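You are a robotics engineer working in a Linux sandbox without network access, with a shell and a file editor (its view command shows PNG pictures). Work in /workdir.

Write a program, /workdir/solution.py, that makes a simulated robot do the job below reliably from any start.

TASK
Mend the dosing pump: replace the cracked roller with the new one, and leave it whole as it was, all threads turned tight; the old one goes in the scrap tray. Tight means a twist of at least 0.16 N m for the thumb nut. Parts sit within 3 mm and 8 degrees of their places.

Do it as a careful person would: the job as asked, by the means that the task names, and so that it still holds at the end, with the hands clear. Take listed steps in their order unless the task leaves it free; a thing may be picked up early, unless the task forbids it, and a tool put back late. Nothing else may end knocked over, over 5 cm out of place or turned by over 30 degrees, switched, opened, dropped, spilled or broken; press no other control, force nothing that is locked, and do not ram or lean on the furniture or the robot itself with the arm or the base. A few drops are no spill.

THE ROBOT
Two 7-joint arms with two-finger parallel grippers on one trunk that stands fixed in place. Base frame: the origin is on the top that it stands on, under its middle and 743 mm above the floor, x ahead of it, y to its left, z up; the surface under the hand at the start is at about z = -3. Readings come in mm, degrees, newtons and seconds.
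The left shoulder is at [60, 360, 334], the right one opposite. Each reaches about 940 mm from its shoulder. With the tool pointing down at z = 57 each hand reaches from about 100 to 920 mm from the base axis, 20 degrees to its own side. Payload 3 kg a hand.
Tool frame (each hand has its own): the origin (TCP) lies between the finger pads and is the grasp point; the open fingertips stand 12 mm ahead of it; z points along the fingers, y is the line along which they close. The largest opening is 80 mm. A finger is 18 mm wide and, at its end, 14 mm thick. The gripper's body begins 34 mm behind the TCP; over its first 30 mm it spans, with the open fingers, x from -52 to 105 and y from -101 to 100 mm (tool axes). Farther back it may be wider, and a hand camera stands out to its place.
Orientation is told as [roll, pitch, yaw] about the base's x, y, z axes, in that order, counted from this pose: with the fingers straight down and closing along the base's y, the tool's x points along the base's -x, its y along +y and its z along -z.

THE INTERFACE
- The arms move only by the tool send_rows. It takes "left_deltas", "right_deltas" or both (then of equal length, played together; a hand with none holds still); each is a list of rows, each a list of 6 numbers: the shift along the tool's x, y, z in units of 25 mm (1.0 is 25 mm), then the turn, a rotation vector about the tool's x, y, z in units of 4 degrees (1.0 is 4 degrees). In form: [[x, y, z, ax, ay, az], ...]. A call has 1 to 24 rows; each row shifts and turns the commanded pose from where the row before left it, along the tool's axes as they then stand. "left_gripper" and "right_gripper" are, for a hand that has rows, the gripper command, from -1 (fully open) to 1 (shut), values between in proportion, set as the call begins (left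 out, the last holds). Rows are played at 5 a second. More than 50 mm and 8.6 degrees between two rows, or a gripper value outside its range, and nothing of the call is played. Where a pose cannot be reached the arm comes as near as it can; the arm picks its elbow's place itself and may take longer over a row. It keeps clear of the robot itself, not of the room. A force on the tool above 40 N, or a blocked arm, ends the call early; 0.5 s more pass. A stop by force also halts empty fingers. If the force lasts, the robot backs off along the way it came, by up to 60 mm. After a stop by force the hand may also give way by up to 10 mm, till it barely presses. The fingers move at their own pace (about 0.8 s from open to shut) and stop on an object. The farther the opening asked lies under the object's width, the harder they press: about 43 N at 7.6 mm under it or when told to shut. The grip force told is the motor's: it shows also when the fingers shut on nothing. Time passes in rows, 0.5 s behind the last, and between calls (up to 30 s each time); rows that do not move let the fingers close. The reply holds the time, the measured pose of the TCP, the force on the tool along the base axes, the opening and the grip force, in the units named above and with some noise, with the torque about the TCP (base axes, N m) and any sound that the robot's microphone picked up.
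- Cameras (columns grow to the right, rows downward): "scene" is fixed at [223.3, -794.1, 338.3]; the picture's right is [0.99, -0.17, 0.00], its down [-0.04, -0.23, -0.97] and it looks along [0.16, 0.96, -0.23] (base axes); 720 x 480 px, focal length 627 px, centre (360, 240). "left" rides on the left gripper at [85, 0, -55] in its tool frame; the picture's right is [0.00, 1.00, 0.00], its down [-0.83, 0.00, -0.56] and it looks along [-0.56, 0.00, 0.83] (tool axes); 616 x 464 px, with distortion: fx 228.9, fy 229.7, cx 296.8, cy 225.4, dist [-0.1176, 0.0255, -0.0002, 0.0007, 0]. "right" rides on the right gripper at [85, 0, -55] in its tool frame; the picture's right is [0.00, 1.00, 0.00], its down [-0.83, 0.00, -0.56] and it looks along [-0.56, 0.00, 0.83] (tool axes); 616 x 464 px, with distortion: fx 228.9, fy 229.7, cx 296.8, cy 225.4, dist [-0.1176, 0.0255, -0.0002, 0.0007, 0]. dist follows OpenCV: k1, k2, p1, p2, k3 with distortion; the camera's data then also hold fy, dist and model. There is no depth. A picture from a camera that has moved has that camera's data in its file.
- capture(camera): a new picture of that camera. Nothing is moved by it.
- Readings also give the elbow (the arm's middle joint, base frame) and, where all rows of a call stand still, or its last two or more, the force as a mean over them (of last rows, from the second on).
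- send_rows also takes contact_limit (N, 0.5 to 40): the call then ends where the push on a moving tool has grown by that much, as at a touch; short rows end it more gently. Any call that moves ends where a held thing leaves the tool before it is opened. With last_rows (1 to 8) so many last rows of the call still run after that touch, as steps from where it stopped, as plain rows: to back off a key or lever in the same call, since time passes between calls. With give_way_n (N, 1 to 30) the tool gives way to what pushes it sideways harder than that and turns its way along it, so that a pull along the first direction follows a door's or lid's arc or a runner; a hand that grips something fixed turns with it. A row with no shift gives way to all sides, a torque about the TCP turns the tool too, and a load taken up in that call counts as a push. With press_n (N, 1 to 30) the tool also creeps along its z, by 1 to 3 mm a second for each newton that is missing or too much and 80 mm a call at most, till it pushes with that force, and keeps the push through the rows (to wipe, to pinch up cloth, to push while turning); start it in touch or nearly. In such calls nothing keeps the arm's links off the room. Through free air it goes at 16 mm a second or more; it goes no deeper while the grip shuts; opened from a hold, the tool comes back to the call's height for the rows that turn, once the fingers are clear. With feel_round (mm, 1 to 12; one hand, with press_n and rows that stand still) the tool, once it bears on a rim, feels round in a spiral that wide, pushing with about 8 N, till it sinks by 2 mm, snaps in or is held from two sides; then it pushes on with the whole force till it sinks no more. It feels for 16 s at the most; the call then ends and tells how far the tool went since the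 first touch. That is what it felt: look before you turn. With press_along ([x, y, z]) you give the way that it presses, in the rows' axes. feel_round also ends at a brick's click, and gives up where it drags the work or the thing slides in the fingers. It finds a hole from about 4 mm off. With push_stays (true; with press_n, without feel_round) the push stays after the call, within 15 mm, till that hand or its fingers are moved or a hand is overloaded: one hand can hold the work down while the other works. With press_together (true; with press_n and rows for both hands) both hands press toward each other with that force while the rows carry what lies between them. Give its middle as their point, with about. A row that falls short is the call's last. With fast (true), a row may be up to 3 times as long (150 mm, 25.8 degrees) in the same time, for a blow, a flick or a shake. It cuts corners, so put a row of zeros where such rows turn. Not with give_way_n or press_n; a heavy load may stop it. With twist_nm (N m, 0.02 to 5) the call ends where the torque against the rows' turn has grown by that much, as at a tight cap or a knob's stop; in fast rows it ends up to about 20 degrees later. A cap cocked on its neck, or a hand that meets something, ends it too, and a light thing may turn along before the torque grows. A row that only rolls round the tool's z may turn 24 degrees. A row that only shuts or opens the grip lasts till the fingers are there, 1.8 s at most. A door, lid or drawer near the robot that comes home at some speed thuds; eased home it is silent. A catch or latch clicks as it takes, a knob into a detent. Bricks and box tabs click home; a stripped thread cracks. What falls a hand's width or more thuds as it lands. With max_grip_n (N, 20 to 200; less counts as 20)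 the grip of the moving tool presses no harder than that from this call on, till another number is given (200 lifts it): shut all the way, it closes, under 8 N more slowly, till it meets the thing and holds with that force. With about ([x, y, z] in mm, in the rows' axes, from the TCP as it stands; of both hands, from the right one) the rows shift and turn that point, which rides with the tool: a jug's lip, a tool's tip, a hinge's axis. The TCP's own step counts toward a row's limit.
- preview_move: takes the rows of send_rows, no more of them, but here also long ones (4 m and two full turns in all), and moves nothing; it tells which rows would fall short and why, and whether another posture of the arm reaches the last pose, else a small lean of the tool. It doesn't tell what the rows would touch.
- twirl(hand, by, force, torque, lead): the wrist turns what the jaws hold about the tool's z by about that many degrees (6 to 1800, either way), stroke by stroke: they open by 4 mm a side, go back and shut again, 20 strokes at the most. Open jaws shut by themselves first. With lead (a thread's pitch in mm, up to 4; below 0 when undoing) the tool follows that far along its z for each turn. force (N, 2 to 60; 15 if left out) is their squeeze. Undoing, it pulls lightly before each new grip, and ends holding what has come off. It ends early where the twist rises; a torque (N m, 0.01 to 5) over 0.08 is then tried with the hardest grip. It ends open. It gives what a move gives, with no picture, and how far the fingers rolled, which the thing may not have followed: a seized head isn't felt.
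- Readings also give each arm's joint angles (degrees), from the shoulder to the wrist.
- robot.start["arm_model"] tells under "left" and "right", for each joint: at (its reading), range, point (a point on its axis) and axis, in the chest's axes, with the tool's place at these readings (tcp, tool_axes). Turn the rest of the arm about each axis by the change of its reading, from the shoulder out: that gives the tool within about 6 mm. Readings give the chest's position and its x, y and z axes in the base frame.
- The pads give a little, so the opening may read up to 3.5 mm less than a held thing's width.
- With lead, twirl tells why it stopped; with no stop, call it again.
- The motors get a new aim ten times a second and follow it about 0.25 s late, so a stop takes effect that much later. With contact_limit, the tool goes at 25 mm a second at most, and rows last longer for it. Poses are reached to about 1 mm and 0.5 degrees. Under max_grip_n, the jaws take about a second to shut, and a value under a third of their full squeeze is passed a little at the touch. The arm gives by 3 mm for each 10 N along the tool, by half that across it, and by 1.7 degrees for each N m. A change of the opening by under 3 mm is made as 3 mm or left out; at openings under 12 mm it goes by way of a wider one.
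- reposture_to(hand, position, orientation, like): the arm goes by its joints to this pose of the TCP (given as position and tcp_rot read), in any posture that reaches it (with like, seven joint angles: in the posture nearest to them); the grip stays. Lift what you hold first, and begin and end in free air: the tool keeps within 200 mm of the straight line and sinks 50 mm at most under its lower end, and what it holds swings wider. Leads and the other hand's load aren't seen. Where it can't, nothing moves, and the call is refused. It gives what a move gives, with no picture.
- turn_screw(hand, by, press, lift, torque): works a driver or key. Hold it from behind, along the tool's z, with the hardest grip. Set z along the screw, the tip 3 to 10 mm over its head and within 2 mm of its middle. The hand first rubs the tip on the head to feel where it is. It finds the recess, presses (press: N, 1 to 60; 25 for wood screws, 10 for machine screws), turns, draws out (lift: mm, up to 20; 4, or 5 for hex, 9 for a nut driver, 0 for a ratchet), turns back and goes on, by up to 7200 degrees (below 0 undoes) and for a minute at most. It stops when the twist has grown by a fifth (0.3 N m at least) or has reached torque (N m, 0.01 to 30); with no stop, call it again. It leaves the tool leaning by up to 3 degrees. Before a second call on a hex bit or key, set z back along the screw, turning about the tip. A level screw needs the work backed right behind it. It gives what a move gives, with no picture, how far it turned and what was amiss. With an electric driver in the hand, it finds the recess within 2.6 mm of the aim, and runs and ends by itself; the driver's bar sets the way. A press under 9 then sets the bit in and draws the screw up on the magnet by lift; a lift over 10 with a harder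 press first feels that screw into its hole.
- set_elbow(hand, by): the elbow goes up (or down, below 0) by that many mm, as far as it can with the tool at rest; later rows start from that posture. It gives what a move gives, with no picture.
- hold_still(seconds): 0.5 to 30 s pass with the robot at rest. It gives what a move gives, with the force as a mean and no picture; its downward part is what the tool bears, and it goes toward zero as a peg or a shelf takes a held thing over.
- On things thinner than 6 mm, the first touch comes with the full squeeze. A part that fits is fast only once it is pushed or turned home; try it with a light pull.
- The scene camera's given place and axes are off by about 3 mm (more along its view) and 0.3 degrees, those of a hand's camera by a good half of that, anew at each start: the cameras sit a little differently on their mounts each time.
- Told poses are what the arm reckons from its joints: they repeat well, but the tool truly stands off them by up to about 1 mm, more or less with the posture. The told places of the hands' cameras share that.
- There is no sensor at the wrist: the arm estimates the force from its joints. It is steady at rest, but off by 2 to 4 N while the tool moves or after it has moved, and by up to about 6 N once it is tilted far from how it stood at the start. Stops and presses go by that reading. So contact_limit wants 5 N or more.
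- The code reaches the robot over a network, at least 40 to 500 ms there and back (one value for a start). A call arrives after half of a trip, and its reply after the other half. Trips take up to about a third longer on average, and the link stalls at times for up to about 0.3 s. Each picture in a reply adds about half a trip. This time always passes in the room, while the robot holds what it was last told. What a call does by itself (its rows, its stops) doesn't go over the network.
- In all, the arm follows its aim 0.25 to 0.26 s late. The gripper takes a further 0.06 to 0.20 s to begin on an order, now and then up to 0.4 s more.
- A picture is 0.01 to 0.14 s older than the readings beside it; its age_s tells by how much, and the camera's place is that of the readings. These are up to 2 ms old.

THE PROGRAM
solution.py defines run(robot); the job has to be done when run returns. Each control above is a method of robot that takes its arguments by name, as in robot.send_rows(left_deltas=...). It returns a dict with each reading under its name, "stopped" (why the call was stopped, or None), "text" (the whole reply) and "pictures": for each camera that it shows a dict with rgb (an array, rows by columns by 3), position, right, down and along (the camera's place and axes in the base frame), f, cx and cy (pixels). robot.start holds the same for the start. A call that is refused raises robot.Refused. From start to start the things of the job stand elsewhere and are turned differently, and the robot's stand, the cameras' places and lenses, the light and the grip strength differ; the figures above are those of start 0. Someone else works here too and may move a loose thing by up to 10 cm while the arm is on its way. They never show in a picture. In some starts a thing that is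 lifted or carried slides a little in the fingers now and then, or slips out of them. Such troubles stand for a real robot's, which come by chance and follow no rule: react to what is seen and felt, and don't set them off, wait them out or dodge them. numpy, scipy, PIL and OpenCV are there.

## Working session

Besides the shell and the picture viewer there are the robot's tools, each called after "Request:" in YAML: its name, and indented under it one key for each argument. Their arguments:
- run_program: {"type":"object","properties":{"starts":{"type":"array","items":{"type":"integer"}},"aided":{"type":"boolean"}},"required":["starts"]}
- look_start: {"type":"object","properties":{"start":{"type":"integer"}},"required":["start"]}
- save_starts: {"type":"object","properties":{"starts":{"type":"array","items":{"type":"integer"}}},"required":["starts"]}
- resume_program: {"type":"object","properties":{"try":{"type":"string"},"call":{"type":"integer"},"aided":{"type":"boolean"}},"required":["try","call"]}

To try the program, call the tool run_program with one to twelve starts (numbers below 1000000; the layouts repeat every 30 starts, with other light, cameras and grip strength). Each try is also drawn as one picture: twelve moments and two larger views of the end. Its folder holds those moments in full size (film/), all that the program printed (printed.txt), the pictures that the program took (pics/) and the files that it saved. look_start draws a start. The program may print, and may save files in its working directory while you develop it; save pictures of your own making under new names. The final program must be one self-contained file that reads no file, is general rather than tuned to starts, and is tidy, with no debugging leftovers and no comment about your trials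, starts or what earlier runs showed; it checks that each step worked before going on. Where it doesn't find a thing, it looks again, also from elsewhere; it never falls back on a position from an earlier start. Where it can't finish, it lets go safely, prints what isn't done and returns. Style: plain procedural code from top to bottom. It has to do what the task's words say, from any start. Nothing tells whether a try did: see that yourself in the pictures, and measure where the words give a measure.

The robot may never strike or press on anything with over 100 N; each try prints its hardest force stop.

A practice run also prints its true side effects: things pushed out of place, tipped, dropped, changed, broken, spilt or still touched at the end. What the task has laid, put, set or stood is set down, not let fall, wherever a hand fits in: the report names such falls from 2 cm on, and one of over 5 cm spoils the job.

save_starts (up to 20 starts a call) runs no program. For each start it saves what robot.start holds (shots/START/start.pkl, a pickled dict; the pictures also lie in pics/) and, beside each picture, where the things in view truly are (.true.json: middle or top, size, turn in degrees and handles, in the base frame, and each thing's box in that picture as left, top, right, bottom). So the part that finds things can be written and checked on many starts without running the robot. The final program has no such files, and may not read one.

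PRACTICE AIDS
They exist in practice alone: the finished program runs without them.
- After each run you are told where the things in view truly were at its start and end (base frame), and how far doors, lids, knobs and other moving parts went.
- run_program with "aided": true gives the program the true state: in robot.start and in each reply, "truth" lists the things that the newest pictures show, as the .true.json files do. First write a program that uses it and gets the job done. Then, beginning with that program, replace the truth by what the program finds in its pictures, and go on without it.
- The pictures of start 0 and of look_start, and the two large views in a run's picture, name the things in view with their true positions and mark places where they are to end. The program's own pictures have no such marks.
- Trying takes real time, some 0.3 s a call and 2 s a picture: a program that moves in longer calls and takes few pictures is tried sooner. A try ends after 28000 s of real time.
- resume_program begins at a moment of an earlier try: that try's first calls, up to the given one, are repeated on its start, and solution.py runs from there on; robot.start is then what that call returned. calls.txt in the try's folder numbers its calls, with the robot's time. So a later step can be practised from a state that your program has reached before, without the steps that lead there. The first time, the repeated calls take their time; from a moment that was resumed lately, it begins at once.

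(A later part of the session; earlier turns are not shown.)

```bash
cd /workdir/dev && cat src/b_see.py; cat src/z_harness.py; cat sumr.py lg.sh t14.py resume.py build.py
```

```text
# ---------------------------------------------------------------- pictures

def channels(picture):
    return np.log(blur(picture["rgb"].astype(np.float32), 0.7) + 3)


def tints(logs):
    return np.diff(logs - job.white, axis=-1)


def learn_colours(picture):
    """Takes white from the gripper's body, and the table's tint from a picture that is mostly table."""
    logs = channels(picture)
    job.white = logs[410:450, 100:500].mean((0, 1))
    job.white -= job.white.mean()
    job.table_tint = np.median(tints(logs[:200]), (0, 1))


def make_view(picture, R, opening):
    """Adds colour maps, from 0 to 1, to a picture."""
    logs = channels(picture)
    red, green, blue = (logs - job.white).transpose(2, 0, 1)
    table = ramp(np.linalg.norm(blur(tints(logs), 0.8) - job.table_tint, axis=2) / norm(job.table_tint), 0.85, 0.3)
    light = np.log(np.exp(logs).mean(2))
    light -= np.median(light[:BODY_ROW][table[:BODY_ROW] >= np.percentile(table[:BODY_ROW], 85)])
    view = dict(picture, tool=R, table=table, light=light, warmth=red - green,
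                yellow=ramp(green - blue, 0.3, 0.7) * ramp(red - green, 0.75, 0.55),
                red=ramp(red - green, 0.45, 0.8),
                brown=ramp(red - green, 0.05, 0.25) * ramp(red - green, 0.9, 0.6)
                * ramp(green - blue - 1.4 * (red - green), 0.35, 0.05),
                dark=ramp(light, 0.3, -0.9),
                pale=0.7 * ramp(light, -0.1, 1.1) + 0.3 * (1 - table))
    view["open"] = np.ones(light.shape, np.float32)
    view["open"][BODY_ROW:] = 0
    for _, across, along in finger_boxes(opening + 1):
        face = np.array(list(itertools.product([9], across, along)))
        pixels = project(view, (face - CAMERA) @ R.T + picture["position"])
        cv2.fillConvexPoly(view["open"], cv2.convexHull(pixels.round().astype(np.int32)), 0)
    return view


def eye_of(view):
    return view["position"] + view["tool"] @ job.camera_error


def project(view, points):
    rays = np.atleast_2d(points) - eye_of(view)
    depth = np.maximum(rays @ view["along"], 1.0)
    x, y = np.clip(rays @ view["right"] / depth, -3, 3), np.clip(rays @ view["down"] / depth, -3, 3)
    k1, k2, p1, p2, k3 = view["dist"]
    r2 = x * x + y * y
    radial = 1 + r2 * (k1 + r2 * (k2 + r2 * k3))
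    return np.c_[view["f"] * (x * radial + 2 * p1 * x * y + p2 * (r2 + 2 * x * x)) + view["cx"],
                 view["fy"] * (y * radial + p1 * (r2 + 2 * y * y) + 2 * p2 * x * y) + view["cy"]]


def ray_through(view, pixel):
    lens = np.array([[view["f"], 0, view["cx"]], [0, view["fy"], view["cy"]], [0, 0, 1]])
    x, y = cv2.undistortPointsIter(np.array([[pixel]], float), lens, np.array(view["dist"], float), None, None,
                                   (cv2.TERM_CRITERIA_COUNT, 30, 0))[0, 0]
    ray = x * np.array(view["right"]) + y * np.array(view["down"]) + view["along"]
    return ray / norm(ray)


def sample(view, colour, points):
    """A colour map at points in the room; zero where the hand hides them."""
    pixels = project(view, np.reshape(points, (-1, 3))).astype(np.float32).reshape(len(points), -1, 2)
    return cv2.remap(view[colour] * view["open"], pixels, None, cv2.INTER_LINEAR)


def from_above(view, colour, z):
    return sample(view, colour, np.dstack([MAP_X, MAP_Y, np.full(MAP_X.shape, z)]))


def peaks(response, count, apart):
    """The places and values of the highest peaks in a map of the table."""
    response, found = response.copy(), []
    for _ in range(count):
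        cell = np.unravel_index(response.argmax(), response.shape)
        found.append((np.array([MAP_X[cell], MAP_Y[cell], 0.0]), float(response[cell])))
        response[np.hypot(MAP_X - MAP_X[cell], MAP_Y - MAP_Y[cell]) < apart] = -np.inf
    return found


def patch(yaw, along, across):
    """A filter for maps of the table: the mean over a turned rectangle."""
    reach = np.ceil(np.hypot(np.abs(along).max(), np.abs(across).max()) / CELL)
    x, y = CELL * np.mgrid[-reach:reach + 1, -reach:reach + 1]
    u, v, _ = np.tensordot(turned(yaw).T, [x, y, 0 * x], 1)
    inside = (u >= along[0]) & (u <= along[1]) & (v >= across[0]) & (v <= across[1])
    return (inside / inside.sum()).astype(np.float32)


def mean_over(image, yaw, along, across):
    return cv2.filter2D(image, -1, patch(yaw, along, across), borderType=cv2.BORDER_REPLICATE)


# ---------------------------------------------------------------- matching parts with pictures

def window(part, view, p, R, margin):
    """The rows and columns that the part covers, or None if it is out of the picture."""
    pixels = project(view, job.scale * np.vstack([piece[0] for piece in part.pieces]) @ R.T + p)
    size = (view["open"].shape[1], BODY_ROW)
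    low, high = np.clip([pixels.min(0) - margin, pixels.max(0) + margin], 0, size).astype(int)
    middle = project(view, p)[0]
    if min(*middle, *(size - middle)) < 5 or not view["open"][int(middle[1]), int(middle[0])]:
        return None
    return slice(low[1], high[1]), slice(low[0], high[0])


def edges(image):
    return blur(image, 0.7) - blur(image, 2.5)


def sketch(part, view, p, R, area):
    """The edges that the part would show in its colour map."""
    rows, columns = area
    size = (columns.stop - columns.start, rows.stop - rows.start)
    canvas = np.zeros((3 * size[1], 3 * size[0]), np.float32)
    level = (eye_of(view) - p) @ R[:, 2] / job.scale
    for corners, shade, end_shade in part.pieces[::1 if level > 0 else -1]:
        pixels = project(view, job.scale * corners @ R.T + p) - (columns.start, rows.start)
        pixels = (16 * (3 * pixels + 1)).round().astype(np.int32)
        cv2.fillConvexPoly(canvas, cv2.convexHull(pixels), shade, shift=4)
        if end_shade != shade and not corners[0, 2] < level < corners[-1, 2]:
            cv2.fillConvexPoly(canvas, np.split(pixels, 2)[int(level > 0)], end_shade, shift=4)
    return edges(cv2.resize(canvas, size, interpolation=cv2.INTER_AREA)) * view["open"][area]


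def edges_seen(view, colour):
    if colour + " edges" not in view:
        view[colour + " edges"] = edges(view[colour]) * view["open"]
    return view[colour + " edges"]


def likeness(part, view, p, R):
    """How well the picture shows the part in that pose, up to 1."""
    area = window(part, view, p, R, 8)
    if area is None:
        return 0.0
    drawn, seen = sketch(part, view, p, R, area), edges_seen(view, part.colour)[area]
    near = np.minimum(blur(np.abs(drawn), 1.5) / 0.05, 1)
    return float((drawn * seen).sum() / np.sqrt((drawn ** 2).sum() * (near * (seen ** 2 + 4e-4)).sum() + 1e-9))


def line_of_sight(part, view, p, R, reach):
    """The ray to the part's origin, searched for within reach of p."""
    area = window(part, view, p, R, 5)
    if area is None:
        return None
    pad = int(reach * view["f"] / norm(p - eye_of(view))) + 1
    seen = np.pad(edges_seen(view, part.colour), pad)
    seen = seen[area[0].start:area[0].stop + 2 * pad, area[1].start:area[1].stop + 2 * pad]
    shift = cv2.minMaxLoc(cv2.matchTemplate(seen, sketch(part, view, p, R, area), cv2.TM_CCORR))[3]
    return ray_through(view, project(view, p)[0] + shift - pad)


def triangulate(part, views, p, R, reach):
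    """Where the lines of sight meet; where they leave it open, the height of p is kept."""
    normal, target = np.diag([1e-6, 1e-6, 0.004]), np.diag([1e-6, 1e-6, 0.004]) @ p
    for view in views:
        ray = line_of_sight(part, view, p, R, reach)
        if ray is not None:
            across = AXES - np.outer(ray, ray)
            normal, target = normal + across, target + across @ eye_of(view)
    return np.linalg.solve(normal, target)


def climb(score, count):
    """The highest score near zero, for arguments that matter in steps of about one."""
    best = np.zeros(count)
    for size in (1.0, 0.4):
        simplex = best + size * np.vstack([np.zeros(count), np.eye(count)])
        best = minimize(lambda u: -score(u), best, method="Nelder-Mead",
                        options=dict(initial_simplex=simplex, xatol=0.04, fatol=1, maxfev=60 * count)).x
    return best


def refine(part, views, p, R, shifts, turns=()):
    """The best pose near (p, R) by the given shifts and turns, and its likeness in each view."""
    shifts, turns = np.reshape(shifts, (-1, 3)), np.reshape(turns, (-1, 3))

    def pose(u):
        turn = Rotation.from_rotvec(4 * u[len(shifts):] @ turns, degrees=True).as_matrix()
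        return p + u[:len(shifts)] @ shifts, turn @ R

    best = climb(lambda u: sum(likeness(part, view, *pose(u)) for view in views), len(shifts) + len(turns))
    return *pose(best), [likeness(part, view, *pose(best)) for view in views]


def attitudes(part):
    """The ways in which a loose part may rest."""
    yaw = heading(part.R[:, 0]) if part.R[2, 2] > 0.7 else part.seat_yaw
    if part is job.plate:
        return [turned(yaw + turn) for turn in range(-60, 60, 15)]
    return [turned(yaw)] + [turned(way, 90) for way in range(0, 360 if part is job.cover else 180, 30)]


def rough_poses(part, views, place, support, reach):
    """(likeness, p, R) for each attitude of a part near that place, the best first."""
    poses = []
    for R in attitudes(part):
        p = triangulate(part, views, at_height(place, support + lowest(part, R)), R, reach)
        poses.append((np.mean([likeness(part, view, p, R) for view in views]), p, R))
    return sorted(poses, key=lambda pose: -pose[0])


def exact_pose(part, views, place, support, reach):
    """(p, R, likeness in each view) of a part near that place."""
    fits = []
    for _, p, R in rough_poses(part, views, place, support, reach)[:2]:
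        turns = R.T if part is job.plate else R.T[:2]
        fits.append(refine(part, views, p, R, AXES, turns))
    p, R, likes = max(fits, key=lambda fit: sum(fit[2]))
    if R[2, 2] < 0 and len(part.body) == 1:
        R = R @ TOOL_DOWN
    return p, R, likes


def support_at(place):
    """The height of what a part would lie on."""
    return height(BOX_TOP) if gap(at_height(place, height(25)), pump_blocks()[:1]) < 0 else job.table


def sightings(part, views):
    """The places where the pictures seem to show a loose part, the likeliest first."""
    size = min(part.width, 22) / CELL
    others = [pin for pin in job.pins if part is job.new and norm(pin - part.seat) > 1]
    seeds, found = [], []
    for view, support, rise in itertools.product(views, (job.table, height(BOX_TOP)), {part.foot, part.radius}):
        plan = from_above(view, part.colour, support + rise)
        for place, _ in peaks(blur(plan, 0.25 * size) - blur(plan, size), 14, 25):
            point = at_height(place, support + rise)
            if support_at(place) == support and in_sight(eye_of(view), point) and \
                    all(norm(point - seed) > 10 for seed in seeds):
                seeds.append(point)
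    for seed in seeds:
        seen = [view for view in views if in_sight(eye_of(view), seed) and window(part, view, seed, AXES, 0)]
        if not seen:
            continue
        like, p, R = rough_poses(part, seen, seed, support_at(seed), 8)[0]
        resting = -12 < p[2] - lowest(part, R) - support_at(p) < 25
        if like > 0.4 and resting and all(norm(p - pin) > 12 for pin in others):
            found.append((like * min(len(seen), 3) ** 0.3, p))
    places = []
    for _, p in sorted(found, key=lambda item: -item[0]):
        if all(norm(p - other) > 20 for other in places):
            places.append(p)
    return places


# ---------------------------------------------------------------- the things that stand on the table

def map_table(views):
    """Marks where the bare table is seen in any of the pictures."""
    bare = np.max([blur(from_above(view, "table", job.table), 0.7) for view in views], 0)
    job.taken = ramp(bare, 0.7, 0.4).astype(np.float32)


def find_pump(views):
    """Looks for the pump's footprint with the cover's knob over it. Tells whether it was found."""
    yaws = np.arange(-30, 31, 3)
    fits = np.array([2.3 * mean_over(job.taken, yaw, (-58, 58), (-86, 86))
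                     - 2.3 * mean_over(job.taken, yaw, (-80, 80), (-108, 108)) for yaw in yaws])
    found = []
    for place, value in peaks(fits.max(0), 3, 80):
        p = triangulate(job.cover, views, at_height(place, height(job.cover.seat_height)), AXES, 20)
        like = np.mean(sorted(likeness(job.cover, view, p, AXES) for view in views)[-3:])
        if value > 0.5 and like > 0.3 and abs(p[2] - height(job.cover.seat_height)) < 30:
            found.append((like + value, p))
    if found:
        job.cover.p = max(found, key=lambda item: item[0])[1]
        job.pump = at_height(job.cover.p, 0)
        near = np.hypot(MAP_X - job.pump[0], MAP_Y - job.pump[1]) < 10
        job.pump_yaw = float(yaws[fits[:, near].max(1).argmax()])
    return bool(found)


def find_leaflet():
    """The leaflet's foot is the long straight end of the bare table behind the pump; it leans back from there."""
    behind = MAP_X > job.pump[0] + 75
    feet = []
    for yaw in np.arange(-40, 41, 2):
        step = mean_over(job.taken, yaw, (1, 12), (-180, 180)) - mean_over(job.taken, yaw, (-12, -1), (-180, 180))
        feet.append((*peaks(step * behind, 1, 0)[0], yaw))
    place, value, yaw = max(feet, key=lambda foot: foot[1])
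    job.leaflet = []
    if value > 0.5:
        along = np.arange(-330, 331, CELL)
        line = place + 8 * toward(yaw) + along[:, None] * toward(yaw + 90)
        cells = ((line[:, 1::-1] - (MAP_Y[0, 0], MAP_X[0, 0])) / CELL).astype(np.float32)[None]
        bare = along[cv2.remap(job.taken, cells, None, cv2.INTER_LINEAR)[0] < 0.5]
        right, left = max(bare[bare < -150], default=-330), min(bare[bare > 150], default=330)
        R = turned(yaw, -LEAFLET_LEAN)
        foot = at_height(place, job.table + 10) + (left + right) / 2 * toward(yaw + 90)
        job.leaflet = [block(foot + R @ [160, 0, -100], R, [175, (left - right) / 2, 100])]


def find_tray(views):
    """Looks for the yellow scrap tray. Tells whether it was found."""
    seen = np.sum([from_above(view, "open", height(14)) for view in views], 0)
    yellow = np.sum([from_above(view, "yellow", height(14)) for view in views], 0) > 0.5 * np.maximum(seen, 1)
    outlines = cv2.findContours(yellow.astype(np.uint8), cv2.RETR_EXTERNAL, cv2.CHAIN_APPROX_NONE)[0]
    if not outlines:
        return False
    (column, row), size, angle = cv2.minAreaRect(max(outlines, key=cv2.contourArea))
    half = (np.array(size) + 1) * CELL / 2
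    if half.min() < 38 or half.max() > 80:
        return False
    job.tray = SimpleNamespace(p=np.array([MAP_X[0, 0] + row * CELL, MAP_Y[0, 0] + column * CELL, 0]),
                               yaw=90 - angle, half=half)
    return True




# ================= practice harness (not in the final file)
import pickle as _pk, time as _time, traceback as _tb, sys as _sys, functools as _ft
_L = open('log.txt', 'w'); _T = {}; _REC = []; _SNAP = []; _N = SimpleNamespace(all=0, calls=0, pics=0, depth=0, clock=0)
def _log(*a):
    _L.write('  ' * _N.depth + ' '.join(str(x) for x in a) + '\n'); _L.flush()
def _r(x, n=1): return np.round(np.asarray(x, float), n).tolist()
_NAMES = {'cover': 'pump cover'}
def _truth_origin(part):
    t = _T.get(_NAMES.get(part.name, part.name))
    if not t: return None
    c = np.array(t['centre'])
    if part.name == 'cover' and t['tilt'] < 20: c[2] = t['foot_top_z'][1] - 6 * job.scale
    if part.name == 'rotor plate': c = c - 4.2 * job.scale * toward(t['yaw'] - 90)
    return c, t['tilt'], t['yaw']
class _Proxy:
    def __init__(s, robot):
        s._r = robot; s.start = robot.start; s.Refused = robot.Refused
    def __getattr__(s, name):
        def call(**kw):
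            r = getattr(s._r, name)(**kw)
            _N.all += 1
            if name != 'preview_move': _N.calls += 1
            for t in r.get('truth') or []: _T[t['name']] = t
            rec = {k: v for k, v in r.items() if k != 'pictures'}
            if name == 'capture':
                _N.pics += 1
                pic = dict(r['pictures']['left']); cv2.imwrite('v%03d.png' % _N.pics, pic.pop('rgb')[..., ::-1]); rec['pic'] = pic; rec['n'] = _N.pics
                rec['R'] = measured()[1]; rec['width'] = job.reply['left_width']; rec['tcp'] = measured()[0]
                rec['state'] = dict(white=job.white, table_tint=getattr(job, 'table_tint', None), camera_error=job.camera_error.copy(), scale=job.scale, table=job.table)
                _log('. pic', _N.pics, 'call', _N.calls)
            elif name == 'preview_move':
                if 'short' in r['text']: _log('. preview', len(kw['left_deltas']), r['text'][:130].replace('\n', ' '))
            else:
                _N.clock = r['clock']
                ex = [l for l in r['text'].split('\n') if not l.startswith(('left_', 'right_', 'chest', 'clock', 'left joints', 'right joints'))]
                o = {k: v for k, v in kw.items() if 'deltas' not in k}
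                h = ''
                if job.held and r.get('truth') and any(t['name'] == _NAMES.get(job.held.name, job.held.name) for t in r['truth']):
                    c, ti, ya = _truth_origin(job.held); R = Rotation.from_euler('xyz', r['left_tcp_rot'], degrees=True).as_matrix() @ TOOL_DOWN
                    h = 'HOLD %s err %s tilt %s' % (job.held.name, _r(R.T @ (c - r['left_position']) - job.hold.p), ti)
                _log('. %d %.0fs' % (_N.calls, r['clock']), name[:5], len(kw.get('left_deltas', [])), o or '', r['left_position'], r['left_tcp_rot'], 'q%s' % _r(r['left_joint angles'], 0)[:3] if abs(r['left_joint angles'][2]) > 40 else '', 'F', _r(r.get('left_mean force', r['left_contact_force']), 0), 'w', r['left_width'], ex or '', h)
            _REC.append((name, rec))
            return r
        return call
def _fmt(a):
    if isinstance(a, SimpleNamespace): return getattr(a, 'name', 'ns')
    if isinstance(a, np.ndarray): return str(_r(a)) if a.size <= 6 else 'R(t%.1f y%.1f)' % (tilt_of(a[:, 2]), heading(a[:, 0])) if a.shape == (3, 3) else 'arr'
    if isinstance(a, (list, tuple)): return '[' + ','.join(_fmt(x) for x in a[:4]) + ']'
    if isinstance(a, dict): return 'view'
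    if isinstance(a, float): return '%.2f' % a
    return getattr(a, '__name__', str(a))
def _trace(name):
    f = globals()[name]
    @_ft.wraps(f)
    def g(*a, **k):
        tag = ''
        if _N.depth == 0 or name in ('feed_on', 'pick_up', 'lay_aside', 'locate', 'check_seated'):
            st = {k: v for k, v in job.__dict__.items() if k not in ('robot', 'reply')}
            _SNAP.append((_N.all, name, _pk.dumps(st))); tag = '@%d' % _N.all
        _log('>', name, *[_fmt(x) for x in a], tag); _N.depth += 1; t0 = _time.process_time()
        try:
            out = f(*a, **k)
        except Trouble as e:
            _log('!! TROUBLE', e); raise
        finally:
            _N.depth -= 1
        extra = ''
        part = a[0] if a and isinstance(a[0], SimpleNamespace) else job.cover if name in ('measure_pump', 'survey') else None
        if part is not None and part.p is not None and name in ('pin_down', 'note_seat', 'measure_pump', 'survey', 'check_seated', 'bring_over_seat', 'feed_on') and _truth_origin(part):
            c, ti, ya = _truth_origin(part); extra = 'EST %s %s err %s truetilt %s' % (part.name, _r(part.p), _r(part.p - c), ti)
        if name in ('measure_pump', 'survey'): extra += ' scale %.3f table %.1f cam %s' % (job.scale, job.table, _r(job.camera_error))
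        if out is not None or extra: _log('<', name, _fmt(out), extra)
        return out
    globals()[name] = g
for _n in _TRACED: _trace(_n)
_run = run
def run(robot):
    proxy = _Proxy(robot)
    try:
        _before(proxy)
        _resumed(proxy) if _resumed else _run(proxy)
    except Exception:
        _log(_tb.format_exc()); print(_tb.format_exc()[-700:])
    print('clock', _N.clock, 'cpu %.0f' % _time.process_time())
    _pk.dump(_REC, open('rec.pkl', 'wb')); _pk.dump(_SNAP, open('snap.pkl', 'wb'))
_resumed = None

# sumr.py runprefix : short account of each try
import sys,glob,re
for d in sorted(glob.glob('/workdir/dev/runs/%s_start*'%sys.argv[1]),key=lambda s:int(s.split('start')[-1])):
    L=open(d+'/log.txt').read().split('\n'); out=[]; prev=''
    for l in L:
        s=l.strip()
        if 'TROUBLE' in s and s!=prev: out.append('  '+s[3:])
        elif s.startswith('< hold_has_changed True') or s.startswith('< still_there False') or s.startswith('> straighten') or s.startswith('< pin_down False') or 'Error' in s: out.append('  '+s[:110])
        elif 'passed its limit' in s: out.append('  '+re.sub(r"\['.*(passed its limit at \d+ N).*",r'\1',s)[:170])
        elif s.startswith('< feed_on') or s.startswith('< bring_over_seat'):
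            e=eval(re.search(r'err (\[.*?\])',s)[1])
            if s.startswith('< bring') and max(abs(e[0]),abs(e[1]))>1.6: out.append('  '+s[:120])
        prev=s
    print(d.split('/')[-1],'|',' '.join(open(d+'/printed.txt').read().strip().split('\n')[-2:])[:200]); 
    for o in out: print(o)
#!/bin/bash
# lg.sh run from_pattern nlines
grep -v -E "\. pic|> refine|< refine" runs/$1/log.txt | sed -e 's/; the commanded pose now.*got"/"/; s/stopped in row \([0-9]*\) (left hand): the force on the tool changed by as much as was asked/TOUCH r\1/; s/send_ //; s/contact_limit/cl/; s/left_gripper/g/; s/^ *//' | awk -v p="$2" -v n=$3 -v k=${4:-1} '$0~p{c++} c>=k{print; if(++m>=n) exit}' | cut -c1-${5:-230}
import pickle,sys,numpy as np
for d in sys.argv[2:]:
    rec=pickle.load(open(d+'/rec.pkl','rb')); n=0; k=int(sys.argv[1]); print(d); last=-99
    for name,r in rec:
        if name!='preview_move': n+=1
        if 'left_elbow' in r and name!='preview_move' and n-last>=k:
            last=n; print(n,np.round(r['left_position']).astype(int),np.round(r['left_tcp_rot']).astype(int),'q',np.round(r['left_joint angles']).astype(int),'elbow',np.round(r['left_elbow']).astype(int))
# resume.py run call bodyfile : builds a debug solution that restores the job state and runs the body
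import sys,pickle,base64,zlib,subprocess
run,call,body=sys.argv[1],int(sys.argv[2]),sys.argv[3]
snap=[s for s in pickle.load(open(f'/workdir/dev/runs/{run}/snap.pkl','rb')) if s[0]==call][-1]
code='''
import base64, zlib
def _resumed(robot):
    job.__dict__.update(_pk.loads(zlib.decompress(base64.b64decode(%r))))
    job.robot = robot; job.reply = robot.hold_still(seconds=0.5)
'''%base64.b64encode(zlib.compress(snap[2])).decode()+''.join('    '+l for l in open(body))
open('/tmp/extra.py','w').write(code)
subprocess.run(['python','/workdir/dev/build.py','debug','/tmp/extra.py'],check=True); print(snap[:2])
import sys,glob,re
core=''.join(open(f).read() for f in sorted(glob.glob('/workdir/dev/src/[a-y]_*.py')))
if sys.argv[1]=='debug':
    names='survey measure_pump sight_knob take_cover_off take_nut_off take_plate_off find_cracked_roller scrap_cracked_roller fit_new_roller refit_plate screw_nut_on refit_cover retire locate pin_down exact_pose sightings choose_grip still_there pick_up seen_in_hand hold_has_changed lay_aside set_down bring_over_seat feed_on push_home straighten_arm check_seated nut_rise sight_on_axis note_seat look_at_tray find_tray refine draw_back'.split()
    extra=''.join(open(f).read() for f in sys.argv[2:])
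    defs=set(re.findall(r'^def (\w+)',core,re.M))
    core+='\n_TRACED=%r\ndef _before(robot): pass\n'%[n for n in names if n in defs]+open('/workdir/dev/src/z_harness.py').read()+extra
open('/workdir/solution.py','w').write(core)
compile(core,'solution.py','exec')
```

```bash
cd /workdir/dev && ls runs | tail -12; ls /workdir; python sumr.py 023
```

```text
019_start0
019_start13
019_start5
020_start13
021_start13
022_start13
023_start0
023_start10
023_start15
023_start2
023_start5
023_start6
dev
pics
runs
shots
solution.py
start0
023_start0 | The pump is mended. clock 1232.5 cpu 31
  < hold_has_changed True
  < hold_has_changed True
  < hold_has_changed True
  TROUBLE the new roller has slipped out of the fingers
  < pin_down False EST new roller [256.7, 67.2, 7.4] err [42.7, -13.8, -4.6] truetilt 169
  < hold_has_changed True
  > straighten_arm
  < hold_has_changed True
  > straighten_arm
  < hold_has_changed True
  TROUBLE the arm falls short of its aim
  > straighten_arm
  < hold_has_changed True
  < hold_has_changed True
  . 425 857s send_ 9 {'contact_limit': 7} [367.0, -54.6, 14.6] [0.1, 0.0, -64.3]  F [-2.0, 0.0, 0.0] w 35.6 passed its limit at 40 N
  < bring_over_seat None EST rotor plate [363.4, 100.1, 103.7] err [-1.8, 154.4, 98.7] truetilt 0
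  TROUBLE the arm is held off its aim
  > straighten_arm
023_start2 | Not done: fitting the new roller, putting the rotor plate back, screwing the thumb nut tight, putting the cover back. clock 472.2 cpu 14
  > straighten_arm
  TROUBLE the arm falls short of its aim
  > straighten_arm
  TROUBLE the arm falls short of its aim
  > straighten_arm
  TROUBLE the arm falls short of its aim
  > straighten_arm
  TROUBLE the arm falls short of its aim
  > straighten_arm
  TROUBLE the arm falls short of its aim
  TROUBLE the arm falls short of its aim
  TROUBLE the arm falls short of its aim
  TROUBLE the arm falls short of its aim
  TROUBLE the arm falls short of its aim
  TROUBLE the arm falls short of its aim
  TROUBLE the arm falls short of its aim
  TROUBLE the arm falls short of its aim
  TROUBLE the arm falls short of its aim
  TROUBLE the arm falls short of its aim
  TROUBLE the arm falls short of its aim
  TROUBLE the arm falls short of its aim
023_start5 | The pump is mended. clock 911.2 cpu 24
  TROUBLE the new roller doesn't go onto its seat
  > straighten_arm
  > straighten_arm
  < hold_has_changed True
  < hold_has_changed True
023_start6 | Not done: fitting the new roller, putting the rotor plate back, screwing the thumb nut tight, putting the cover back. clock 407.2 cpu 9
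  > straighten_arm
  TROUBLE the arm falls short of its aim
  TROUBLE the arm falls short of its aim
  TROUBLE the arm falls short of its aim
  TROUBLE the arm falls short of its aim
  TROUBLE the arm falls short of its aim
  TROUBLE the arm falls short of its aim
  TROUBLE the arm falls short of its aim
  TROUBLE the arm falls short of its aim
  TROUBLE the arm falls short of its aim
  TROUBLE the arm falls short of its aim
  TROUBLE the arm falls short of its aim
  TROUBLE the arm falls short of its aim
023_start10 | Not done: fitting the new roller, putting the rotor plate back, screwing the thumb nut tight, putting the cover back. clock 553.0 cpu 9
  > straighten_arm
  TROUBLE the arm falls short of its aim
  TROUBLE the arm falls short of its aim
  TROUBLE the arm falls short of its aim
  TROUBLE the arm falls short of its aim
  TROUBLE the arm falls short of its aim
  TROUBLE the arm falls short of its aim
  TROUBLE the arm falls short of its aim
  TROUBLE the arm falls short of its aim
  TROUBLE the arm falls short of its aim
  TROUBLE the arm falls short of its aim
  TROUBLE the arm falls short of its aim
  TROUBLE the arm falls short of its aim
023_start15 | Not done: fitting the new roller, putting the rotor plate back, screwing the thumb nut tight, putting the cover back. clock 978.0 cpu 32
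  < pin_down False EST new roller [265.1, -39.7, 8.7] err [-1.9, -3.7, 1.7] truetilt 18
  < pin_down False
  < hold_has_changed True
  TROUBLE the new roller doesn't find the way onto its seat
  < hold_has_changed True
  < hold_has_changed True
  < hold_has_changed True
  < hold_has_changed True
  > straighten_arm
  < hold_has_changed True
  < hold_has_changed True
  < hold_has_changed True
  < hold_has_changed True
  < hold_has_changed True
  TROUBLE the new roller doesn't come to rest where it should
  TROUBLE the new roller doesn't come to rest where it should
  TROUBLE the new roller doesn't come to rest where it should
  TROUBLE the new roller doesn't come to rest where it should
  TROUBLE the new roller doesn't come to rest where it should
  TROUBLE the new roller doesn't come to rest where it should
  TROUBLE the new roller doesn't come to rest where it should
  TROUBLE the new roller doesn't come to rest where it should
  TROUBLE the new roller doesn't come to rest where it should
  TROUBLE the new roller doesn't come to rest where it should
  TROUBLE the new roller doesn't come to rest where it should
```

```bash
cd /workdir/dev && ./lg.sh 023_start2 "> fit_new_roller" 110 1 260
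```

```text
> fit_new_roller @155
> bring_over_seat new roller 81.00 
> locate new roller @155
> pin_down new roller [395.0, 68.5, 1.2] 
. 152 381s 1  [325.8, -252.9, 135.9] [-0.3, 0.0, -0.1]  F [-2.0, -0.0, -1.0] w 31.7  
. 153 384s 14  [480.1, 134.6, 134.8] [-0.3, 0.0, -0.1]  F [-1.0, 0.0, 0.0] w 31.7  
. 155 386s 4  [479.7, 3.4, 134.7] [0.0, 0.0, -0.1]  F [-2.0, 0.0, -1.0] w 31.7  
. 156 387s 1  [480.6, 4.0, 111.3] [-0.2, 0.0, -0.1]  F [-2.0, -0.0, -1.0] w 31.7  
. 158 388s 1  [480.2, 4.2, 123.1] [-0.2, 0.0, -0.1]  F [-1.0, -1.0, -1.0] w 31.7  
. 159 389s 2  [480.1, 68.9, 122.8] [-0.3, 0.0, -0.1]  F [-0.0, -0.0, -1.0] w 31.7  
> exact_pose new roller [view,view,view] [395.0, 68.5, 1.2] -5.72 14 
< exact_pose [[392.2, 69.4, 5.1],R(t89.9 y-4.1),[0.89,0.83,0.88]] 
< pin_down True EST new roller [392.2, 69.4, 5.1] err [0.2, -0.6, 1.1] truetilt 90
> pick_up new roller @164
. 161 390s 1 {'g': 0.21040955631399316} [480.1, 68.8, 122.7] [-0.2, 0.0, -0.1]  F [0.0, -0.0, -1.0] w 31.7  
> choose_grip new roller 
< choose_grip [[1.0, -0.1, -0.0],[[396.4, 68.7, 10.9],-8.22,14.85]] 
. 162 392s 3  [406.8, 68.3, 123.6] [-0.3, 14.7, -8.7]  F [-2.0, -0.0, -1.0] w 31.7  
. 163 393s 3  [407.5, 67.3, 49.7] [-0.2, 14.9, -8.7]  F [-1.0, -1.0, -0.0] w 31.7  
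. 164 394s 1  [405.5, 68.6, 42.1] [-0.3, 14.8, -8.6]  F [-1.0, -0.0, -0.0] w 31.7  
. 165 395s 1  [404.6, 66.8, 44.2] [-0.3, 14.8, -8.1]  F [-1.0, -1.0, 0.0] w 31.7  
. 166 396s 1  [404.9, 67.3, 44.2] [0.4, 15.1, -8.0]  F [-1.0, -0.0, -0.0] w 31.7  
> still_there new roller 
< still_there True 
. 168 399s 9 {'cl': 7} [397.1, 69.2, 10.8] [0.4, 15.1, -8.0]  F [-0.0, -1.0, -0.0] w 31.7  
. 169 399s 1  [397.1, 69.2, 10.9] [0.4, 15.1, -8.0]  F [-0.0, -1.0, -0.0] w 31.7  
. 170 400s 1  [395.6, 68.8, 10.9] [0.2, 14.6, -8.5]  F [0.0, -1.0, -1.0] w 31.7  
. 171 401s 1  [396.6, 68.3, 11.1] [-0.3, 14.8, -8.1]  F [0.0, -0.0, -0.0] w 31.7  
. 172 402s 1  [396.6, 68.4, 11.1] [-0.3, 14.8, -8.1]  F [0.0, -0.0, -1.0] w 31.7  
. 173 403s 1 {'g': 1.0} [395.7, 68.9, 11.0] [-0.1, 15.3, -8.1]  F [-0.0, -1.0, -1.0] w 17.5  
. 175 405s 6  [395.9, 69.0, 22.7] [-0.1, 15.3, -8.1]  F [-0.0, -2.0, -0.0] w 17.5  HOLD new roller err [0.2, 0.5, 0.9] tilt 90
. 176 406s 4  [396.4, 68.5, 42.6] [-0.1, 15.3, -8.0]  F [-0.0, -0.0, -1.0] w 17.5  HOLD new roller err [-0.2, 1.0, 0.7] tilt 90
< pick_up True 
> lay_aside @181
> set_down [[378.5, -220.5, 9.8],-8.22,14.85] 
. 177 410s 2  [395.9, 69.5, 66.2] [-0.1, 15.3, -8.1]  F [-1.0, -0.0, -1.0] w 17.5  HOLD new roller err [0.0, -0.0, 1.4] tilt 90
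. 178 414s 15  [378.8, -219.7, 65.9] [-0.1, 14.8, -8.5]  F [-1.0, -1.0, -1.0] w 17.5  HOLD new roller err [0.1, 0.1, 1.0] tilt 90
. 179 415s 2  [377.9, -220.0, 24.3] [-0.1, 14.8, -8.5]  F [-1.0, -1.0, 0.0] w 17.5  HOLD new roller err [0.1, 0.4, 1.5] tilt 89
. 180 417s 13 {'cl': 6.0} [378.2, -220.3, 10.8] [-0.1, 14.9, -8.6]  F [-1.0, 0.0, -1.0] w 17.3 ["TOUCH r9"] HOLD new roller err [0.6, 0.7, 1.1] tilt 89
. 181 418s 1 {'g': 0.21040955631399316} [378.2, -220.3, 10.7] [-0.1, 14.9, -8.6]  F [-1.0, 0.0, -1.0] w 31.4  
. 182 420s 3  [384.3, -221.1, 34.9] [-0.1, 14.9, -8.0]  F [-1.0, -0.0, 0.0] w 31.4  
> locate new roller @188
> pin_down new roller [374.7, -219.8, 4.9] 
. 183 421s 2  [384.3, -221.1, 80.4] [-0.1, 14.8, -8.1]  F [-1.0, -2.0, -1.0] w 31.4  
. 184 422s 3  [459.2, -154.0, 80.2] [-0.1, 0.2, 0.4]  F [0.0, -1.0, -1.0] w 31.4  
. 186 424s 4  [459.3, -283.1, 79.6] [0.3, 0.0, 0.3]  F [-1.0, -1.0, -1.0] w 31.4  
. 188 425s 2  [459.8, -218.6, 80.1] [0.0, -0.1, 0.3]  F [-2.0, -0.0, -1.0] w 31.4  
> exact_pose new roller [view,view,view] [374.7, -219.8, 4.9] -5.72 14 
< exact_pose [[374.3, -222.6, 5.4],R(t89.4 y-4.0),[0.81,0.88,0.87]] 
< pin_down True EST new roller [374.3, -222.6, 5.4] err [0.3, -0.6, 1.4] truetilt 90
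> look_at_tray 
. 190 427s 2  [458.9, -218.4, 120.9] [0.1, -0.1, 0.3]  F [-1.0, -1.0, -1.0] w 31.4  
. 191 429s 5  [325.8, -253.4, 120.5] [0.1, -0.2, 0.4]  F [-1.0, -0.0, -1.0] w 31.4  
> find_tray [view] 
< find_tray True 
> pick_up new roller @198
. 193 430s 1 {'g': 0.21040955631399316} [325.4, -254.4, 120.8] [0.1, 0.0, 0.3]  F [-0.0, -0.0, -1.0] w 31.4  
> choose_grip new roller 
< choose_grip [[1.0, -0.1, 0.0],[[381.4, -223.6, 12.0],-8.06,45.00]] 
. 194 432s 7  [410.0, -227.2, 121.3] [-0.2, 45.1, -7.7]  F [0.0, -0.0, 1.0] w 31.4  
. 195 433s 3  [410.1, -227.0, 42.1] [0.0, 45.0, -7.6]  F [0.0, -1.0, 2.0] w 31.4  
. 196 434s 1  [405.3, -226.9, 36.9] [0.0, 45.0, -7.6]  F [0.0, -1.0, 1.0] w 31.4  
. 197 435s 1  [404.3, -226.3, 35.3] [0.1, 45.0, -8.1]  F [0.0, -2.0, -0.0] w 31.4  
. 198 436s 1  [405.3, -226.9, 36.4] [0.1, 45.0, -8.1]  F [-0.0, -2.0, 0.0] w 31.4  
> still_there new roller 
< still_there True 
. 200 438s 9 {'cl': 7} [381.5, -223.9, 12.5] [0.0, 45.0, -8.1]  F [-0.0, -1.0, 1.0] w 31.4  
. 201 439s 1  [381.3, -223.8, 12.4] [0.0, 45.0, -8.1]  F [-0.0, -1.0, 1.0] w 31.4  
. 202 441s 1 {'g': 1.0} [381.3, -223.8, 12.4] [0.0, 45.0, -8.1]  F [-0.0, -1.0, 1.0] w 17.5  
> seen_in_hand view 
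< seen_in_hand [-0.9, -1.0] 
. 204 443s 6  [381.7, -223.9, 23.7] [0.0, 45.0, -8.1]  F [-0.0, -1.0, -0.0] w 17.5  HOLD new roller err [-0.7, -0.2, 1.7] tilt 90
. 205 444s 5  [381.2, -224.0, 43.7] [0.0, 45.0, -8.1]  F [0.0, -0.0, -0.0] w 17.5  HOLD new roller err [-1.0, -0.0, 1.3] tilt 90
< pick_up True 
> lay_aside @212
. preview 8 left hand would fall short: row 8 (row 8: the arm would meet the robot's body; short by 5.0 mm and 0.0 degrees; another posture of
> set_down [[205.1, -150.3, 15.5],-8.06,-30.00] 
. 206 446s 1  [381.4, -224.0, 61.6] [0.1, 45.0, -8.0]  F [0.0, -2.0, -1.0] w 17.5  HOLD new roller err [-0.7, 0.9, 1.5] tilt 90
. 207 449s 10  [205.0, -149.5, 62.4] [-0.1, -29.9, -7.9]  F [-2.0, 1.0, -1.0] w 17.5  HOLD new roller err [-1.4, 0.5, 1.7] tilt 15
. 208 450s 2  [205.6, -149.9, 30.9] [-0.1, -29.9, -7.9]  F [-2.0, 1.0, -3.0] w 17.5  HOLD new roller err [-1.1, 0.8, 0.9] tilt 15
. 209 452s 13 {'cl': 6.0} [204.8, -150.5, 16.1] [-0.1, -29.9, -7.9]  F [-2.0, 1.0, -1.0] w 17.5 ["TOUCH r9"] HOLD new roller err [-1.7, 0.5, 1.5] tilt 15
. 210 453s 1 {'g': 0.21040955631399316} [204.9, -150.5, 16.0] [-0.1, -29.9, -7.9]  F [-2.0, 1.0, -1.0] w 31.4  
. 211 455s 3  [193.1, -148.9, 37.5] [0.4, -30.0, -8.3] q[124.0, 38.0, -42.0] F [-2.0, -0.0, -1.0] w 31.4  
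> locate new roller @220
> pin_down new roller [209.7, -151.2, 7.4] 
> straighten_arm 
. 212 456s 9  [192.9, -149.2, 233.4] [0.3, -29.8, -8.5] q[146.0, 5.0, -66.0] F [-2.0, 1.0, -1.0] w 31.4 ['left hand out of reach, approached as far as the arm can: row 6 (row 6: the arm would meet the other arm; short by 12.0 mm and 0.0 degrees)'] 
!! TROUBLE the arm falls short of its aim
> straighten_arm 
. 214 458s 4  [193.3, -149.4, 235.2] [0.3, -29.9, -8.5] q[146.0, 5.0, -66.0] F [-2.0, 1.0, -1.0] w 31.4 ['left hand out of reach, approached as far as the arm can: row 1 (row 1: the arm would meet the other arm; short by 28.0 mm and 0.0 degrees)'] 
!! TROUBLE the arm falls short of its aim
> straighten_arm 
. 216 459s 4  [193.3, -149.3, 235.1] [0.3, -29.9, -8.5] q[146.0, 5.0, -66.0] F [-2.0, 1.0, -1.0] w 31.4 ['left hand out of reach, approached as far as the arm can: row 1 (row 1: the arm would meet the other arm; short by 29.0 mm and 0.0 degrees)'] 
!! TROUBLE the arm falls short of its aim
> exact_pose new roller [view,view,view] [209.7, -151.2, 7.4] -5.72 14 
< exact_pose [[206.1, -152.6, 5.7],R(t4.1 y-7.9),[0.92,0.93,0.92]] 
< pin_down True EST new roller [206.1, -152.6, 4.8] err [0.1, -0.6, -0.2] truetilt 0
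> look_at_tray 
> straighten_arm 
. 218 460s 4  [193.3, -149.3, 235.1] [0.3, -29.9, -8.5] q[146.0, 5.0, -66.0] F [-2.0, 1.0, -1.0] w 31.4 ['left hand out of reach, approached as far as the arm can: row 1 (row 1: the arm would meet the other arm; short by 29.0 mm and 0.0 degrees)'] 
!! TROUBLE the arm falls short of its aim
> find_tray [view] 
< find_tray True 
> pick_up new roller @228
. 220 461s 1 {'g': 0.21040955631399316} [193.3, -149.3, 235.1] [0.3, -29.9, -8.5] q[146.0, 5.0, -66.0] F [-2.0, 1.0, -1.0] w 31.4  
> choose_grip new roller 
< choose_grip [[0.0, -0.0, 1.0],[[206.1, -152.6, 16.8],-8.06,0]] 
> straighten_arm 
. 221 463s 4  [193.3, -149.3, 235.1] [0.3, -29.9, -8.5] q[146.0, 5.0, -66.0] F [-2.0, 1.0, -1.0] w 31.4 ['left hand out of reach, approached as far as the arm can: row 1 (row 1: the arm would meet the other arm; short by 29.0 mm and 0.0 degrees)'] 
!! TROUBLE the arm falls short of its aim
```

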